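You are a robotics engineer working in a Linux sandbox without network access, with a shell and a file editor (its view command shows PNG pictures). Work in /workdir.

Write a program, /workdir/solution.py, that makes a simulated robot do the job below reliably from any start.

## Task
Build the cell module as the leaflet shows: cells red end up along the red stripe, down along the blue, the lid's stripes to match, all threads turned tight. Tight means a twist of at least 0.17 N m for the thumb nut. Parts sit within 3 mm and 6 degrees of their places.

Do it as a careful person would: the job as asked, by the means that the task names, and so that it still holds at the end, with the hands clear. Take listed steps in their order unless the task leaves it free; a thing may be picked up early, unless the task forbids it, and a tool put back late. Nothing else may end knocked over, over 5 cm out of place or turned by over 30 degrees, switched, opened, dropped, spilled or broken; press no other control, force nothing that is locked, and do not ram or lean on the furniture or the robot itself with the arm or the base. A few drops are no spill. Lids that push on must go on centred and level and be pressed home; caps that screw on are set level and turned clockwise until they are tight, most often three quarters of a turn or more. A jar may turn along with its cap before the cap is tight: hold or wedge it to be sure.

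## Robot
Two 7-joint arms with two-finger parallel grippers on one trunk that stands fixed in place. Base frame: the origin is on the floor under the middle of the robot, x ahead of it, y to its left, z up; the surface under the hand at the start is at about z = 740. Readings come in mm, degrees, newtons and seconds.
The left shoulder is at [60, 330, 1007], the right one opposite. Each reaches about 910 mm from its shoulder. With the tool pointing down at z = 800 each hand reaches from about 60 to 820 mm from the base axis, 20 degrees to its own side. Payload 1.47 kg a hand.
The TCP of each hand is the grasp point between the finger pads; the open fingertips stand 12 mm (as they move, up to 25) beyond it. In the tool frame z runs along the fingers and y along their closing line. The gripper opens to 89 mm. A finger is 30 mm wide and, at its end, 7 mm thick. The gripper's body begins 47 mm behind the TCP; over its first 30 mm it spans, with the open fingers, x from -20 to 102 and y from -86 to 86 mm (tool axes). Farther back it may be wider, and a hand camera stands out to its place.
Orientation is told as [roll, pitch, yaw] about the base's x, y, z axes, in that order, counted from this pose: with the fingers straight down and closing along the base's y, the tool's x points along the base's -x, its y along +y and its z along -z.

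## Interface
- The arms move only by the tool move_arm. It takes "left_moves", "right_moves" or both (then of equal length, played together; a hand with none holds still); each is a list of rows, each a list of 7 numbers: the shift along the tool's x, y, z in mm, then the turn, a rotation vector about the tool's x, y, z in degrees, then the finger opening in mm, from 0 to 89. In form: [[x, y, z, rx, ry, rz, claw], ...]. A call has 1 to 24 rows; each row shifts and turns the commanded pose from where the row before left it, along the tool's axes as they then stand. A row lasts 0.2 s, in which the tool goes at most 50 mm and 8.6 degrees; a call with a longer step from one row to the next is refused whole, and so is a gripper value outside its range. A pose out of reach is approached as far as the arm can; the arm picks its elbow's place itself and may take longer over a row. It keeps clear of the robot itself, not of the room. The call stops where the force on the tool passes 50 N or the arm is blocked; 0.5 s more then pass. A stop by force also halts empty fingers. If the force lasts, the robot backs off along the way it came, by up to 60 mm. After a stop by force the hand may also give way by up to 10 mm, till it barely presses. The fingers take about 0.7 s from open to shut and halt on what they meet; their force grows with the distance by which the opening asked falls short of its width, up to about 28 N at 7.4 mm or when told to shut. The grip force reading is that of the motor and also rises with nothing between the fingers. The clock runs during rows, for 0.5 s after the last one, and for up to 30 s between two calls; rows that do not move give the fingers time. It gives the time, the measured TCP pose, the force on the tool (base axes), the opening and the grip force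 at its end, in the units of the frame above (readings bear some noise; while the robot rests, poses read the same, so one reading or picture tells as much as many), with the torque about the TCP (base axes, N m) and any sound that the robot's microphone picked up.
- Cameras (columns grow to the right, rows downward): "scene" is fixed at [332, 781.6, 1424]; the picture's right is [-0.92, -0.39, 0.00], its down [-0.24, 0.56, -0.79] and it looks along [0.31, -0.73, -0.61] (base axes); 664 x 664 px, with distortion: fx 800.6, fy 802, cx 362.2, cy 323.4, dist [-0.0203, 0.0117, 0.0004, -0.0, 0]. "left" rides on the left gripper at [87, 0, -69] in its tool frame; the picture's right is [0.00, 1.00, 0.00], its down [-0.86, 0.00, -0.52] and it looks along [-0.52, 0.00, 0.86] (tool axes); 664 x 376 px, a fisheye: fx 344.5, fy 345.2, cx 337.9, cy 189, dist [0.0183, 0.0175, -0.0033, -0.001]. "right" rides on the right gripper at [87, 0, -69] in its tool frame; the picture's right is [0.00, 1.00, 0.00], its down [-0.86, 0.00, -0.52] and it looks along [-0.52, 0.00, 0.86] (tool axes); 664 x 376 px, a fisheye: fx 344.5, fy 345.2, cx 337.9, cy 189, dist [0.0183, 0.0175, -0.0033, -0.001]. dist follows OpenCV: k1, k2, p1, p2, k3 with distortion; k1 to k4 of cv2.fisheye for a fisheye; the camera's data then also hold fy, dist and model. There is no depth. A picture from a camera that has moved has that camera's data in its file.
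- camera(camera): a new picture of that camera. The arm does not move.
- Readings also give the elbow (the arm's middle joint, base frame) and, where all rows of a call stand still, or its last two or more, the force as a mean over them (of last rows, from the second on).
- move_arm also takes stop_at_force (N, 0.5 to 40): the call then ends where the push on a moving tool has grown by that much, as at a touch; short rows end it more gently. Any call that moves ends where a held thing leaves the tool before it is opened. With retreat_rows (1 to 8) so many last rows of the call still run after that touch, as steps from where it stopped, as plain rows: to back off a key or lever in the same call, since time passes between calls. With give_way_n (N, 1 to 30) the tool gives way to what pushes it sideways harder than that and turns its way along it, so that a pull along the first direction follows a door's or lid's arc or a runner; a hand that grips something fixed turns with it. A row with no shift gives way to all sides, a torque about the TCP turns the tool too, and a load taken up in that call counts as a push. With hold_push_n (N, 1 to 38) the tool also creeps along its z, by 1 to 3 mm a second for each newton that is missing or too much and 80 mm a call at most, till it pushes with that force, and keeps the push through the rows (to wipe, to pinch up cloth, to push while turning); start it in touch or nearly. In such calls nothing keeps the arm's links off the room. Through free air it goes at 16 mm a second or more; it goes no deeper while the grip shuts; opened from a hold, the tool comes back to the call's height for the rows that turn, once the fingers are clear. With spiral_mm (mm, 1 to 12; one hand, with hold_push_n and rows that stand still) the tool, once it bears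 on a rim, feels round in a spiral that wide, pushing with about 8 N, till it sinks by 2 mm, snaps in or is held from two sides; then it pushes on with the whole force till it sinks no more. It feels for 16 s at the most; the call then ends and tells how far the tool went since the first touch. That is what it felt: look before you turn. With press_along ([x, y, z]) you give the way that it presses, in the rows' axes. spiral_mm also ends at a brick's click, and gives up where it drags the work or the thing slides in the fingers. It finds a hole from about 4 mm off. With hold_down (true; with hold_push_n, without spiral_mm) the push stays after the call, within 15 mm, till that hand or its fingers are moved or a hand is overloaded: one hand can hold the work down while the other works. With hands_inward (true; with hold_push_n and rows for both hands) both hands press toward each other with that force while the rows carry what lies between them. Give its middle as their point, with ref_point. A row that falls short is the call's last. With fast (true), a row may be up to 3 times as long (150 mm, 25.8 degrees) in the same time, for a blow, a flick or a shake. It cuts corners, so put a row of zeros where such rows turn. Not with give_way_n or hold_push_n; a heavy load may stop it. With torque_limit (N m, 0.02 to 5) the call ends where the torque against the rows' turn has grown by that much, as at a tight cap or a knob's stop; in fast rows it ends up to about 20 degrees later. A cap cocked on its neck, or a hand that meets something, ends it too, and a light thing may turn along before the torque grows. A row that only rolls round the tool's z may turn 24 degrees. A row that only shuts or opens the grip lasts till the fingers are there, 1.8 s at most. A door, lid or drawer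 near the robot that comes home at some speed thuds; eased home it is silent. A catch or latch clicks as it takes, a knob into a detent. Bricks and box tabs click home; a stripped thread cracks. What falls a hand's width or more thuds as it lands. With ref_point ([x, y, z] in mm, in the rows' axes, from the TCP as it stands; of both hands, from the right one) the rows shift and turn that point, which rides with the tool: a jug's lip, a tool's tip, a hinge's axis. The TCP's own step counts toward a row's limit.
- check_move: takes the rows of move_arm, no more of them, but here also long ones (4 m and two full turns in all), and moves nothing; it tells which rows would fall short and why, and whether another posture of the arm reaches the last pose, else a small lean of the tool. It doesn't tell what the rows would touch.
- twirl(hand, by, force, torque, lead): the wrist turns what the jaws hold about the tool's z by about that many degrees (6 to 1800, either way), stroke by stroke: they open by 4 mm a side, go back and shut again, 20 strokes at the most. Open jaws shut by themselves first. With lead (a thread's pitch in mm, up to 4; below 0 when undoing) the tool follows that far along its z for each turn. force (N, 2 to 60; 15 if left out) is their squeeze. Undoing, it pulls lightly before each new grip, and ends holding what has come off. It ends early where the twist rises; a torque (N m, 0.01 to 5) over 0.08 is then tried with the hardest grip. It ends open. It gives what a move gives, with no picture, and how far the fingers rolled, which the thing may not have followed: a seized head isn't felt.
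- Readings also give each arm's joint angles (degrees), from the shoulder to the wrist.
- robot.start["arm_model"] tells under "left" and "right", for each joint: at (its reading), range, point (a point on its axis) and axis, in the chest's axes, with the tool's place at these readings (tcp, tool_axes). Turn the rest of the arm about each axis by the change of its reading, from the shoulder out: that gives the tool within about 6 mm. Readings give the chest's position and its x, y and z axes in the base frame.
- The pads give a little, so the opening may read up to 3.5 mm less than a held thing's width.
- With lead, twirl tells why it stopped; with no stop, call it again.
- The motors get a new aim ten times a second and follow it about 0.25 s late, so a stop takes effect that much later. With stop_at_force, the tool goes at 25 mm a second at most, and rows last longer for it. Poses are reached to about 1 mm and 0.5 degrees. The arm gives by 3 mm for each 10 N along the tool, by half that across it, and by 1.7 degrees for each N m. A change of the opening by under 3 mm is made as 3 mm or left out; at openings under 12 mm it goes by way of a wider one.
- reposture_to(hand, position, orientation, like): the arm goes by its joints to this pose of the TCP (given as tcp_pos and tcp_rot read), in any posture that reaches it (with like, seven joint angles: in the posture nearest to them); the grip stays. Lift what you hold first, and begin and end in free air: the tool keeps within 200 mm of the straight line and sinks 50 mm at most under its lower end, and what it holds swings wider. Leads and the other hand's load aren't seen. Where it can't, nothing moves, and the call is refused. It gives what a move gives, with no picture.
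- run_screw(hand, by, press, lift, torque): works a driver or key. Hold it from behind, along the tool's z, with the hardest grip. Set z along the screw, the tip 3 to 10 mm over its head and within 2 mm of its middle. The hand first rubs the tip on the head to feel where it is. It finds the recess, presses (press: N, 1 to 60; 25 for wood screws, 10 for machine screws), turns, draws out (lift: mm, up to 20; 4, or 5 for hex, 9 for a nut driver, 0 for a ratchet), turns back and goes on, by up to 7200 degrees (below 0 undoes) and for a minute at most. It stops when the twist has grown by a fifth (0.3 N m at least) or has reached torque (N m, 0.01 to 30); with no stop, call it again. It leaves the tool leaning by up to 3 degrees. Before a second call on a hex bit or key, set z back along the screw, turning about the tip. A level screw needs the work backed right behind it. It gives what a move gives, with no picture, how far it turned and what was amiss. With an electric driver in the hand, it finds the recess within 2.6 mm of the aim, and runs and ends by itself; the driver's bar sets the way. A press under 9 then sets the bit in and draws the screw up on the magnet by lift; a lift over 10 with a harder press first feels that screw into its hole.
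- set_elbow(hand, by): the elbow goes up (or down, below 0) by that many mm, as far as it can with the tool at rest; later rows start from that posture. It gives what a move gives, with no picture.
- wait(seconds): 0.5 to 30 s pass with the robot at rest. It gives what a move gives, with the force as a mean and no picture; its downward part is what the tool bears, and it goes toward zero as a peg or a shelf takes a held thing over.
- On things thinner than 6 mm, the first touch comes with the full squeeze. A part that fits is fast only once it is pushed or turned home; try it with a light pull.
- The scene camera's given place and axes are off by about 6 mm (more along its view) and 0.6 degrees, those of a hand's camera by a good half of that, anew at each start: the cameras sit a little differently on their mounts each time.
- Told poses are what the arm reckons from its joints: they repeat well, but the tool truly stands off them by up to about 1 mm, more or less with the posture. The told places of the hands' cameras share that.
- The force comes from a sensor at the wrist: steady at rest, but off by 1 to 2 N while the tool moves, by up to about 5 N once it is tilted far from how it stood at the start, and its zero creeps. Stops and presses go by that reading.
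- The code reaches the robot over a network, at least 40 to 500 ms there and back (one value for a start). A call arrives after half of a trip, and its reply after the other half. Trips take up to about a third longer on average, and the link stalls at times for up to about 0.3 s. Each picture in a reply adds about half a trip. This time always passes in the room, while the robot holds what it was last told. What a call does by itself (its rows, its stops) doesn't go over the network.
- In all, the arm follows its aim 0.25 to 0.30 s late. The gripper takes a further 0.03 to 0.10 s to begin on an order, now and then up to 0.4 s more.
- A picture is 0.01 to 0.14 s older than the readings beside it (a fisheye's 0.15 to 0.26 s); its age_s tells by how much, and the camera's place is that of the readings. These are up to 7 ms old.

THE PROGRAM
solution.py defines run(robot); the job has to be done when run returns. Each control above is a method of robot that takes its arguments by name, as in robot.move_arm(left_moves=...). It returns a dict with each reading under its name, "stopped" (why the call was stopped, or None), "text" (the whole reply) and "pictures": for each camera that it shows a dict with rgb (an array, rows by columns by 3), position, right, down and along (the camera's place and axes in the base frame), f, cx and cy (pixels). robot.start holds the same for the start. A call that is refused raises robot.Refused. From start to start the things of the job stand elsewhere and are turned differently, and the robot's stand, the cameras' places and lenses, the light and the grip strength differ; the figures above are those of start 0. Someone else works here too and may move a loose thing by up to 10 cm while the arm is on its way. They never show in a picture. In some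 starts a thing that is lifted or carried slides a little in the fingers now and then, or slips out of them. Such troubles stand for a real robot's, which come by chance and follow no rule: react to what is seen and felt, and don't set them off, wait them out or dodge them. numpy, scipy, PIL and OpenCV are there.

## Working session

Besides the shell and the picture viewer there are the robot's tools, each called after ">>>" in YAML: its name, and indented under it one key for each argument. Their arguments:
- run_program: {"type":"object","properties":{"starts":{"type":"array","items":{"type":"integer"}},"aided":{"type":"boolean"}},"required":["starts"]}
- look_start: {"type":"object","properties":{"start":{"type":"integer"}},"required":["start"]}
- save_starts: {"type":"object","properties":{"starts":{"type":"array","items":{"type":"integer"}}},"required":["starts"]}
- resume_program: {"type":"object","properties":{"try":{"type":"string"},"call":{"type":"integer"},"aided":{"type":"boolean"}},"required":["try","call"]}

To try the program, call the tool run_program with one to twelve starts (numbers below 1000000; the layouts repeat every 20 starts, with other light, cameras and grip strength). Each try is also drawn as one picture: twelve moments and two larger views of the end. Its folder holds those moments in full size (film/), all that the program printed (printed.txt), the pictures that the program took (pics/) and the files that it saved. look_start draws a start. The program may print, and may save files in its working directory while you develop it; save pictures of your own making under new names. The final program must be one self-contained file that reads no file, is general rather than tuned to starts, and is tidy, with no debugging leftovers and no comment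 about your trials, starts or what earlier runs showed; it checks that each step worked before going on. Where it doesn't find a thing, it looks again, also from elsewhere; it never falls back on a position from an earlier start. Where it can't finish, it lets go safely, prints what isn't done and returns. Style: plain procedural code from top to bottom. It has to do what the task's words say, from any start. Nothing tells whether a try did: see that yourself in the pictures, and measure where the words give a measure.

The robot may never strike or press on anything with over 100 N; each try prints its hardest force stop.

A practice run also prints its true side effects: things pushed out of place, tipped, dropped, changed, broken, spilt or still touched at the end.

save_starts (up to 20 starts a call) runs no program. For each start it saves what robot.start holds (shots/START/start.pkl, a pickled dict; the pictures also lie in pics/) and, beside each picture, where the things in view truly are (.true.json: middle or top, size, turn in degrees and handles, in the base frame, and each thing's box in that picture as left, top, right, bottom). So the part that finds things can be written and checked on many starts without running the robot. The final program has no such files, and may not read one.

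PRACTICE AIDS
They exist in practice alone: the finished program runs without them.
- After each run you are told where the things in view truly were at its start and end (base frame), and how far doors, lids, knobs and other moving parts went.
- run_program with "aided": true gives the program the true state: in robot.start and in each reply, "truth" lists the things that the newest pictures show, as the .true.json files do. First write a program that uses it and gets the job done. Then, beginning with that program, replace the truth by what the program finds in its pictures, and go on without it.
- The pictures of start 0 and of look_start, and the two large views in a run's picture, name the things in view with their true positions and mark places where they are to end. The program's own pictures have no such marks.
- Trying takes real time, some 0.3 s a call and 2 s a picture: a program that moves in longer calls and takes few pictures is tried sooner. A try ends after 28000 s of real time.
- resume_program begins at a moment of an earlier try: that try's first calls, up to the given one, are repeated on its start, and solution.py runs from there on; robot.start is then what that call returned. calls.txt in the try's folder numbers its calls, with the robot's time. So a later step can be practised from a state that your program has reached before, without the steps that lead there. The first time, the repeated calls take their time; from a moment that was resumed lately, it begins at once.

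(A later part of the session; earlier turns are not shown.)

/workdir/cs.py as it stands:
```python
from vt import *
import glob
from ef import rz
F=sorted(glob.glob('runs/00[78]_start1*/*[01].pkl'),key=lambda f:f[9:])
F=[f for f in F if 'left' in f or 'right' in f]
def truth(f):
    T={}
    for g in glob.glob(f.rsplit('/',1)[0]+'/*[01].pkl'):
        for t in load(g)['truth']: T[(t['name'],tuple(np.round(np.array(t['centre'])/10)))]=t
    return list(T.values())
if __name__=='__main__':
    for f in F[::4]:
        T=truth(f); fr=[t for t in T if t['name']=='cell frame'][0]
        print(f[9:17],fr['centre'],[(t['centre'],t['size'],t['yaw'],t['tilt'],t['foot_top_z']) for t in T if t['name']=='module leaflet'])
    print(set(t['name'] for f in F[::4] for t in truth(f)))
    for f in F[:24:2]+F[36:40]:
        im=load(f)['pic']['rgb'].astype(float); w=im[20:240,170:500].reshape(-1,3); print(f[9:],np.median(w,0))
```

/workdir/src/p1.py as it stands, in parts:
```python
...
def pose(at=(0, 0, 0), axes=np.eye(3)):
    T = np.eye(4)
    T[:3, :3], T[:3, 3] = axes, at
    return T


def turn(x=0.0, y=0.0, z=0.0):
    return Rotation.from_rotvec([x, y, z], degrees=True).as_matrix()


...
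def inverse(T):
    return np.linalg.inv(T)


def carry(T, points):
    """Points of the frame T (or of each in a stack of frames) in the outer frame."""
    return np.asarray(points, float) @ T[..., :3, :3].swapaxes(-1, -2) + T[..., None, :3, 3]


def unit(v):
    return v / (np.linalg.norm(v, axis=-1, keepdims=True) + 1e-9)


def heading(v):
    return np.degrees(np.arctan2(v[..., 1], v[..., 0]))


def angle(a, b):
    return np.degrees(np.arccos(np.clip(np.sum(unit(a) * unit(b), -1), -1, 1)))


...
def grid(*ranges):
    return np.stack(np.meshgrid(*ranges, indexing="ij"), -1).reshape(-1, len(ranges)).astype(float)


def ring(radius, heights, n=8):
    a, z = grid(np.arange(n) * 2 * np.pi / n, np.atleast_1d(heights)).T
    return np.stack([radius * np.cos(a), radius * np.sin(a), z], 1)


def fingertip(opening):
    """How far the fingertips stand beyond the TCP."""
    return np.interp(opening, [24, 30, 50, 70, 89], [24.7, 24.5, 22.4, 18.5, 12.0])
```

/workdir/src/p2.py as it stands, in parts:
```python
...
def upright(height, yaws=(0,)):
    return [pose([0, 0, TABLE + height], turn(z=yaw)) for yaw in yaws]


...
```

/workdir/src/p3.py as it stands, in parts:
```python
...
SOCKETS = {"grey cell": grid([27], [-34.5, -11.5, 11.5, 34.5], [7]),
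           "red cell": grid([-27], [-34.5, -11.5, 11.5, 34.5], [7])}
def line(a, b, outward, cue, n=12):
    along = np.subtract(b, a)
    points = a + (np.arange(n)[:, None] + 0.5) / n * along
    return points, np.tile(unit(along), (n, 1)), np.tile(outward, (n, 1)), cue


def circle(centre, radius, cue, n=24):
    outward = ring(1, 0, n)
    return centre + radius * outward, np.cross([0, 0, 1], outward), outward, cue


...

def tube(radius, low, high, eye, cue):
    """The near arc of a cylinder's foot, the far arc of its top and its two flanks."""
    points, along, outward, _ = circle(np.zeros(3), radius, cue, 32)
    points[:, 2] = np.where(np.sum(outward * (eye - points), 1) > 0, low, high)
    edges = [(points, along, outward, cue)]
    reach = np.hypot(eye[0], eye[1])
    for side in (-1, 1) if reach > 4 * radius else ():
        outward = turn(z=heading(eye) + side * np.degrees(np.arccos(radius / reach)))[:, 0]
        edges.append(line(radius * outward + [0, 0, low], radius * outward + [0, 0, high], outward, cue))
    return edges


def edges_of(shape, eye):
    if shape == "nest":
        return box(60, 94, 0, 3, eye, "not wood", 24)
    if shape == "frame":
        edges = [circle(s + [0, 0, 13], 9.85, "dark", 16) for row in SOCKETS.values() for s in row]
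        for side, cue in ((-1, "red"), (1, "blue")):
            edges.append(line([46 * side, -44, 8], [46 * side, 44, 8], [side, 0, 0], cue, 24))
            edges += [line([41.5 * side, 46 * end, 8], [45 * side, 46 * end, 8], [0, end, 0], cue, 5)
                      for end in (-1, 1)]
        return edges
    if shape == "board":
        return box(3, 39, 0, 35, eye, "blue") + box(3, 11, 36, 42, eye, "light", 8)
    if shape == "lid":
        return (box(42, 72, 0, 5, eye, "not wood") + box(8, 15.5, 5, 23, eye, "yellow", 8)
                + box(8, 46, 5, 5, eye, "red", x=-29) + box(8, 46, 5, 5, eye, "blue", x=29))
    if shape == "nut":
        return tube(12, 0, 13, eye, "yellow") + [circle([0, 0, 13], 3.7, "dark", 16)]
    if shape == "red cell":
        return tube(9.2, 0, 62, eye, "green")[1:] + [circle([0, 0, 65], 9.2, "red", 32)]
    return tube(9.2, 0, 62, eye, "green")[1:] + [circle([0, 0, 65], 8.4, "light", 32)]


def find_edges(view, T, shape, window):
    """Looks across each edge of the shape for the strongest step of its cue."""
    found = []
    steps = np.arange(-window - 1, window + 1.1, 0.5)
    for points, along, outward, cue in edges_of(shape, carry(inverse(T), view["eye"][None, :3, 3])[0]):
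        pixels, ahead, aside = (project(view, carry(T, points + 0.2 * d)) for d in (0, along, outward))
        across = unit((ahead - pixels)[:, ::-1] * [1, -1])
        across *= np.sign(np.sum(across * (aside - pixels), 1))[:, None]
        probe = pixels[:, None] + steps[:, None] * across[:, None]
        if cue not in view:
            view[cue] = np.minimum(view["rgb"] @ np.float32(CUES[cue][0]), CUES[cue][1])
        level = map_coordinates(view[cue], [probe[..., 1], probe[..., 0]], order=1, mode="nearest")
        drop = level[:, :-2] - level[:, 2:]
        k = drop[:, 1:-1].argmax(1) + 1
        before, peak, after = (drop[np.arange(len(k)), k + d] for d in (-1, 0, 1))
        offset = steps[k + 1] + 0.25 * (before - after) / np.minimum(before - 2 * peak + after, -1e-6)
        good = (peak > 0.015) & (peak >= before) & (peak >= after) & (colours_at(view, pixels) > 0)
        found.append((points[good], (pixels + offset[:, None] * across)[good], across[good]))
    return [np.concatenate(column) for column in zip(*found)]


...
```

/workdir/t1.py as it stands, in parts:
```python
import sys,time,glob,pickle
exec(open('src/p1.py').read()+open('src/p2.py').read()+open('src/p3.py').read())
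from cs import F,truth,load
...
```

```bash
cd /workdir && python3 - <<'E'
s=open('src/p3.py').read()
a=s.index("def tube("); b=s.index("def edges_of(")
s=s[:a]+'''def flanks(radius, low, high, eye, cue):
    """The outline of a cylinder's side: its two flanks and the near arc of its foot."""
    reach = np.hypot(eye[0], eye[1])
    if reach < 4 * radius:
        return []
    points, along, outward, _ = circle([0, 0, low], radius, cue, 32)
    near = outward @ eye > 0.5 * reach
    edges = [(points[near], along[near], outward[near], cue)]
    for side in (-1, 1):
        outward = turn(z=heading(eye) + side * np.degrees(np.arccos(radius / reach)))[:, 0]
        edges.append(line(radius * outward + [0, 0, low], radius * outward + [0, 0, high], outward, cue))
    return edges


'''+s[b:]
a=s.index('    if shape == "nut":'); b=s.index("def find_edges(")
s=s[:a]+'''    if shape == "nut":
        return [circle([0, 0, 13], 12.1, "yellow", 32), circle([0, 0, 13], 3.4, "dark")]
    if shape == "red cell":
        return [circle([0, 0, 65], 8.4, "red"), circle([0, 0, 65], 3.45, "light")]
    if shape == "grey cell":
        return [circle([0, 0, 65], 7.85, "light", 40)]
    return flanks(9.1, 0, 45, eye, "green")


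'''+s[b:]
s=s.replace("    found = []\n    steps","    found = [(np.zeros((0, 3)), np.zeros((0, 2)), np.zeros((0, 2)))]\n    steps")
open('src/p3.py','w').write(s)
E
cat > src/p4.py <<'E'
# ---------------------------------------------------------------- reach and room

SAFE = TABLE + 108  # what travels above this level clears the studs and every part
# width in the fingers, opening to take and to let go, height of the fingertips over the underside
HOLD = {"board": (6, 26, 16, 25), "grey cell": (18.4, 31, 24, 46), "red cell": (18.4, 31, 24, 46),
        "lid": (16, 34, 26, 7), "nut": (24, 40, 32, 3)}
# upright blocks in a thing's frame: x, y, half x, half y, rounding, top
BLOCKS = {"board": [(0, 0, 3, 39, 0, 42)],
          "grey cell": [(0, 0, 0, 0, 9.2, 65)],
          "red cell": [(0, 0, 0, 0, 9.2, 65)],
          "lid": [(0, 0, 42, 72, 0, 5), (0, 0, 8, 16, 0, 23)],
          "nut": [(0, 0, 0, 0, 12, 13)],
          "rest": [(0, 0, 25, 30, 0, 12)],
          "frame": [(0, 0, 60, 94, 0, 12), (0, 0, 39, 47, 0, 20), (0, 0, 7, 43, 0, 34)]
          + [(0, y, 0, 0, r, top) for y in (-61, 61) for r, top in ((6.5, 72), (3, 93))],
          "leaflet": [(100 + x / 2, 0, 100 - x / 2, 210, 8, 1.73 * (x + 20)) for x in range(0, 140, 19)]}


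def spare_reach(hand, T):
    """How much farther the arm could stretch at these tool poses with its elbow up; below zero
    also where the wrist would be straight or near the stop of its last joint."""
    z = T[..., :3, 2]
    wrist = flange = T[..., :3, 3] - 246.8 * z - [60, 330 * SIDE[hand], 1007]
    for _ in range(4):
        span = np.linalg.norm(wrist, axis=-1, keepdims=True)
        bend = np.arccos(np.clip((351.2 ** 2 + span ** 2 - 297.7 ** 2) / (702.4 * span), -1, 1))
        slope = np.arcsin(wrist[..., 2:] / span) - bend - np.radians(12.75)
        outward = unit(wrist * [1, 1, 0])
        forearm = outward * np.cos(slope) + np.sin(slope) * [0, 0, 1]
        offset = unit(forearm - z * np.sum(forearm * z, -1, keepdims=True))
        wrist = flange - 76 * offset
    free = (angle(forearm, z) > 18) & (angle(offset, outward) < 75) & (angle(T[..., :3, 0], -offset) > 17)
    return np.where(free, 648.8 - np.linalg.norm(wrist, axis=-1), -1)


def gripper_points(shut, opened):
    """Points on the hand, for fingers anywhere between two openings, and a margin for each."""
    tip, inner, outer = fingertip(opened), shut / 2, opened / 2
    across = np.linspace(-15, 15, 9)
    finger = np.r_[grid(across, np.linspace(inner, outer + 7, 4), [tip]),
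                   grid(across, [outer + 10], [tip - 5]), grid(across, [outer + 12.5], [tip - 10]),
                   grid([-15, 15], [inner, outer + 2, outer + 7], tip - np.arange(4, 40, 5)),
                   grid([-15, 15], [outer + 12.5], tip - np.arange(14, 40, 5))]
    link = np.linspace([0, outer + 10, tip - 44], [0, 52 + opened / 3, -40 - opened / 3], 6)
    bulk = np.r_[link, link * [1, -1, 1], grid(range(-20, 21, 10), range(-45, 46, 10), [-50]),
                 grid([-55, -43], range(-30, 31, 12), [-80]),
                 grid(range(70, 104, 11), range(-18, 19, 12), [-65]), ring(48, [-120, -200])]
    points = np.r_[finger, finger * [1, -1, 1], bulk]
    return points, np.where(np.arange(len(points)) < 2 * len(finger), 0.0, 10.0)


def obstacles(hand, leave_out=None):
    """All known things as blocks: pose, half x, half y, rounding, level of the top."""
    frame = job["frame"][hand]
    things = [("frame", frame)] + [(kind, frame @ seat) for kind, seat in job["built"]]
    things += [(t["kind"], t["pose"]) for t in job["things"] if t is not leave_out]
    things += [(kind, job[kind]) for kind in ("leaflet", "rest") if job[kind] is not None]
    blocks = [(np.eye(4), 2000, 2000, 0, frame[2, 3] - 3)]
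    for kind, T in things:
        blocks += [(T @ pose([x, y, 0]), *size, T[2, 3] + top) for x, y, *size, top in BLOCKS[kind]]
    return blocks


def gaps(points, block):
    T, half_x, half_y, rounding, top = block
    outside = np.maximum(abs((points[..., :2] - T[:2, 3]) @ T[:2, :2]) - [half_x, half_y], 0)
    beside = np.maximum(np.hypot(outside[..., 0], outside[..., 1]) - rounding, 0)
    return np.hypot(beside, np.maximum(points[..., 2] - top, 0))


def crowding(tools, shut, opened, blocks):
    """A cost for each tool pose that grows as the hand nears things; endless where it touches."""
    points, margin = gripper_points(shut, opened)
    points = carry(tools, points)
    cost = np.zeros(points.shape[:-2])
    for block in blocks:
        if gaps(tools[..., :3, 3] * [1, 1, 0], block).min() < 190:
            low = points[..., 2].reshape(-1, len(margin)).min(0) < block[-1] + 25
            gap = np.min(gaps(points[..., low, :], block) - margin[low], -1, initial=99)
            cost += np.where(gap > 0.5, 25 * np.exp(-gap / 2.5) + 3 * np.exp(-gap / 12), np.inf)
    return cost


def grips(kind):
    """Tool poses in the part's frame, by lean and shift (first axis) and by yaw, with their costs.
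    The hand leans about its closing line, which lets it reach farther with the part upright."""
    yaws = (90, 270) if kind in ("board", "lid") else range(0, 360, 15)
    leans = range(-15, 36, 5) if kind in CELLS else range(-20, 26, 5)
    poses, costs = [], []
    for lean, shift in grid(leans, (0, -3, 3) if kind in CELLS else (0,)):
        axes, low_side = DOWN @ turn(y=lean), 1 if lean >= 0 else -1
        corner = [low_side * (15 - abs(lean) / 4) + shift, 0, HOLD[kind][3]]
        grip = pose(corner + axes @ [15 * low_side, 0, -24.7], axes)
        poses.append([pose(axes=turn(z=yaw)) @ grip for yaw in yaws])
        costs.append(0.15 * abs(lean) + 0.015 * lean ** 2 + 0.7 * abs(shift) + 2 * (lean < 0))
    return np.array(poses), np.array(costs)


def raised(T, by):
    return pose([0, 0, by]) @ T


def grip_costs(kind, T, opened, leave_out=None):
    """For each hand, the cost of each grip on a part that stands at T and goes straight up or down."""
    tools = T @ grips(kind)[0]
    spare = {h: np.minimum(spare_reach(h, tools), spare_reach(h, raised(tools, SAFE - T[2, 3])))
             for h in HANDS}
    useful = np.maximum(*spare.values()) > 7
    room = np.full(useful.shape, np.inf)
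    if useful.any():
        room[useful] = crowding(tools[useful], HOLD[kind][0], opened, obstacles(job["hand"], leave_out))
    return {h: np.where(spare[h] > 7, room + 12 * np.exp(-spare[h] / 12), np.inf) for h in HANDS}


def plan(thing, take, put):
    """The best hand and grip for a thing, given the grips' costs where it stands and where it goes."""
    kind = thing["kind"]
    poses, costs = grips(kind)
    yaws = np.arange(poses.shape[1])
    best = {"cost": np.inf}
    for hand in HANDS:
        total = costs[:, None, None] + take[hand][:, :, None] + put[hand][:, None, :]
        total = total + 1.5 * (hand != job["hand"]) + job["setbacks"] * job["dice"].uniform(0, 4, total.shape)
        if kind == "lid":
            total[:, yaws[:, None] != yaws] = np.inf
        option, first, last = np.unravel_index(total.argmin(), total.shape)
        if total.min() < best["cost"]:
            best = {"cost": total.min(), "thing": thing, "hand": hand, "grip": poses[option, first],
                    "spin": poses[option, last] @ inverse(poses[option, first])}
    return best


E
cat > t7.py <<'E'
import sys,time
exec(''.join(open('src/p%d.py'%i).read() for i in(1,2,3,4)))
from cs import F,truth
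np.set_printoptions(suppress=True,linewidth=200,precision=1)
DIRS=sorted(set(f.rsplit('/',1)[0] for f in F),key=lambda f:f[9:])
SEATS={'board':[pose([0,0,7])],**{k:[pose(s) for s in SOCKETS[k]] for k in CELLS},'lid':[pose([0,0,72])],'nut':[pose([0,y,83]) for y in(-61,61)]}
def lean(g): return np.degrees(np.arcsin(g[2,0]))
for D in DIRS:
    T=truth(D+'/left0.pkl'); job.update(things=[],built=[],leaflet=None,rest=None,hand='right',setbacks=0,dice=np.random.default_rng(0))
    for t in T:
        P=pose([*t['centre'][:2],t['foot_top_z'][0]],turn(z=t['yaw']+90)); n=t['name']
        if n=='cell frame': job['frame']={h:pose([*t['centre'][:2],740]) for h in HANDS}
        if n=='module leaflet': job['leaflet']=P@pose([-96,0,0])
        if n=='board rest': job['rest']=P
        k={'protection board':'board','contact lid':'lid','thumb nut':'nut','battery cell':'grey cell' if t['tilt']>90 else 'red cell'}.get(n)
        if k: job['things'].append(dict(kind=k,pose=P))
    out=D[9:]+' %s:'%job['frame']['left'][:2,3]; t0=time.time()
    for k in PARTS:
        free=list(SEATS[k]); out+=' |'
        while free:
            th=[t for t in job['things'] if t['kind']==k]
            puts=[grip_costs(k,job['frame']['left']@s,HOLD[k][2]) for s in free]
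            takes=[grip_costs(k,t['pose'],HOLD[k][1],t) for t in th]
            P=[min((plan(t,a,b) for t,a in zip(th,takes)),key=lambda p:p['cost']) for b in puts]
            ease=[min((grips(k)[1][:,None]+b[h]).min() for h in HANDS) for b in puts]
            i=int(np.argmax(ease)); p=P[i]
            if p['cost']<np.inf: out+=' %s%.0f/%.0f(%.0f)'%(p['hand'][0],lean(p['grip']),p['cost'],ease[i]); job['hand']=p['hand']
            else: out+=' NONE(%.0f)'%ease[i]; p['thing']=th[0]
            job['things']=[t for t in job['things'] if t is not p['thing']]; job['built'].append((k,free.pop(i)))
    print(out,'%.0fs'%(time.time()-t0))
E
python3 t7.py
```

```text
start100 [650.  80.]: | NONE(inf) | l5/10(8) l0/13(13) l0/14(13) l0/22(22) | l0/8(8) l0/14(14) r10/22(14) l20/43(23) | r10/23(16) | r5/12(8) l0/15(8) 4s
start101 [700. -20.]: | NONE(inf) | l15/15(13) l30/43(36) l35/52(33) NONE(50) | l5/9(9) l5/19(18) l10/22(16) l15/37(24) | r5/27(19) | r10/16(9) r5/13(9) 3s
start102 [650. -20.]: | NONE(inf) | l5/11(8) l10/20(17) l10/23(15) l15/36(23) | l0/8(8) l0/14(14) l0/15(14) l5/27(23) | r5/20(16) | r10/14(8) r15/22(8) 4s
start103 [550.  30.]: | NONE(inf) | l0/9(7) l0/14(12) l0/13(13) l0/23(22) | l0/8(8) l0/14(14) l0/14(14) l0/25(23) | r5/19(16) | r0/11(8) r0/11(8) 6s
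start104 [600.  30.]: | NONE(inf) | l0/10(7) l0/14(12) l0/13(13) l0/23(22) | l0/8(8) l0/14(14) l0/14(14) l0/25(23) | r5/19(16) | r0/11(8) r0/12(8) 7s
start105 [ 550. -120.]: | NONE(inf) | r5/7(7) r0/13(12) r0/13(13) r0/23(22) | r0/8(8) r0/14(14) l0/16(14) l0/23(23) | r5/19(16) | r0/11(8) r0/11(8) 6s
start106 [550.  30.]: | NONE(inf) | l0/9(7) l0/13(12) l0/13(13) l0/22(22) | l0/8(8) l0/14(14) l0/14(14) l0/24(23) | r5/19(16) | r0/11(8) r0/11(8) 6s
start107 [550.  80.]: | NONE(inf) | l0/9(7) l0/14(12) l0/14(13) l0/22(22) | l0/8(8) l0/14(14) l0/14(14) l0/24(23) | r5/19(16) | r0/11(8) l-10/22(8) 5s
start108 [600.  30.]: | NONE(inf) | l0/10(7) l0/14(12) l0/15(13) l0/23(22) | l0/8(8) l0/14(14) l0/14(14) l10/32(23) | r5/19(16) | r0/11(8) r0/13(8) 5s
start109 [ 550. -120.]: | NONE(inf) | r5/8(7) r0/13(12) r0/13(13) l0/24(22) | l0/8(8) l0/14(14) l0/15(14) r0/25(23) | r5/18(16) | r0/11(8) r0/14(8) 6s
start110 [550.  30.]: | NONE(inf) | l0/9(7) l0/12(12) l0/13(13) l0/22(22) | l0/8(8) l0/14(14) l0/14(14) l10/31(23) | r5/19(16) | r0/11(8) r0/11(8) 4s
start111 [550. -20.]: | NONE(inf) | l5/9(7) l0/13(12) l0/13(13) l0/22(22) | l0/8(8) l0/14(14) l0/14(14) l0/23(23) | r5/19(16) | r0/11(8) r0/11(8) 5s
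start112 [600. -70.]: | NONE(inf) | r5/9(7) r5/16(12) r5/16(13) l10/31(22) | l0/8(8) l0/14(14) r10/21(14) l10/34(23) | r5/19(16) | r0/11(8) r0/12(8) 5s
start113 [650.  30.]: | NONE(inf) | l5/12(9) l0/16(16) l0/15(14) l0/23(23) | l0/8(8) l0/15(14) l5/17(14) r25/45(23) | r10/25(16) | r0/11(8) r10/14(8) 4s
start114 [600. -70.]: | NONE(inf) | l5/10(7) l5/17(12) l5/19(13) l10/31(22) | l5/8(8) l0/14(14) l0/14(14) l0/24(23) | r5/19(16) | r0/11(8) r0/11(8) 5s
start115 [550. -20.]: | NONE(inf) | l5/8(7) l0/12(12) l0/13(13) l0/22(22) | l0/8(8) l0/14(14) l0/14(14) l0/24(23) | r5/20(16) | r0/11(8) r0/11(8) 6s
start116 [550. -20.]: | NONE(inf) | l5/8(7) l0/13(12) l0/13(13) l0/22(22) | l0/8(8) l0/14(14) l0/14(14) r0/28(23) | r5/18(16) | r0/11(8) r0/11(8) 5s
start117 [650.  30.]: | NONE(inf) | l5/14(9) l0/16(16) l5/19(14) l5/31(23) | l0/8(8) l0/14(14) l5/17(14) l20/43(23) | r5/20(16) | r0/11(8) r15/17(8) 4s
start118 [550. -70.]: | NONE(inf) | r10/8(7) r0/13(12) r0/14(13) l0/25(22) | l0/8(8) l0/14(14) l0/15(14) l5/28(23) | r5/19(16) | r0/11(8) r0/11(8) 5s
start119 [550. -20.]: | NONE(inf) | l5/9(7) l0/13(12) l0/13(13) l0/22(22) | l0/8(8) l0/14(14) l0/15(14) r0/25(23) | r5/18(16) | r0/11(8) r0/12(8) 6s
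```

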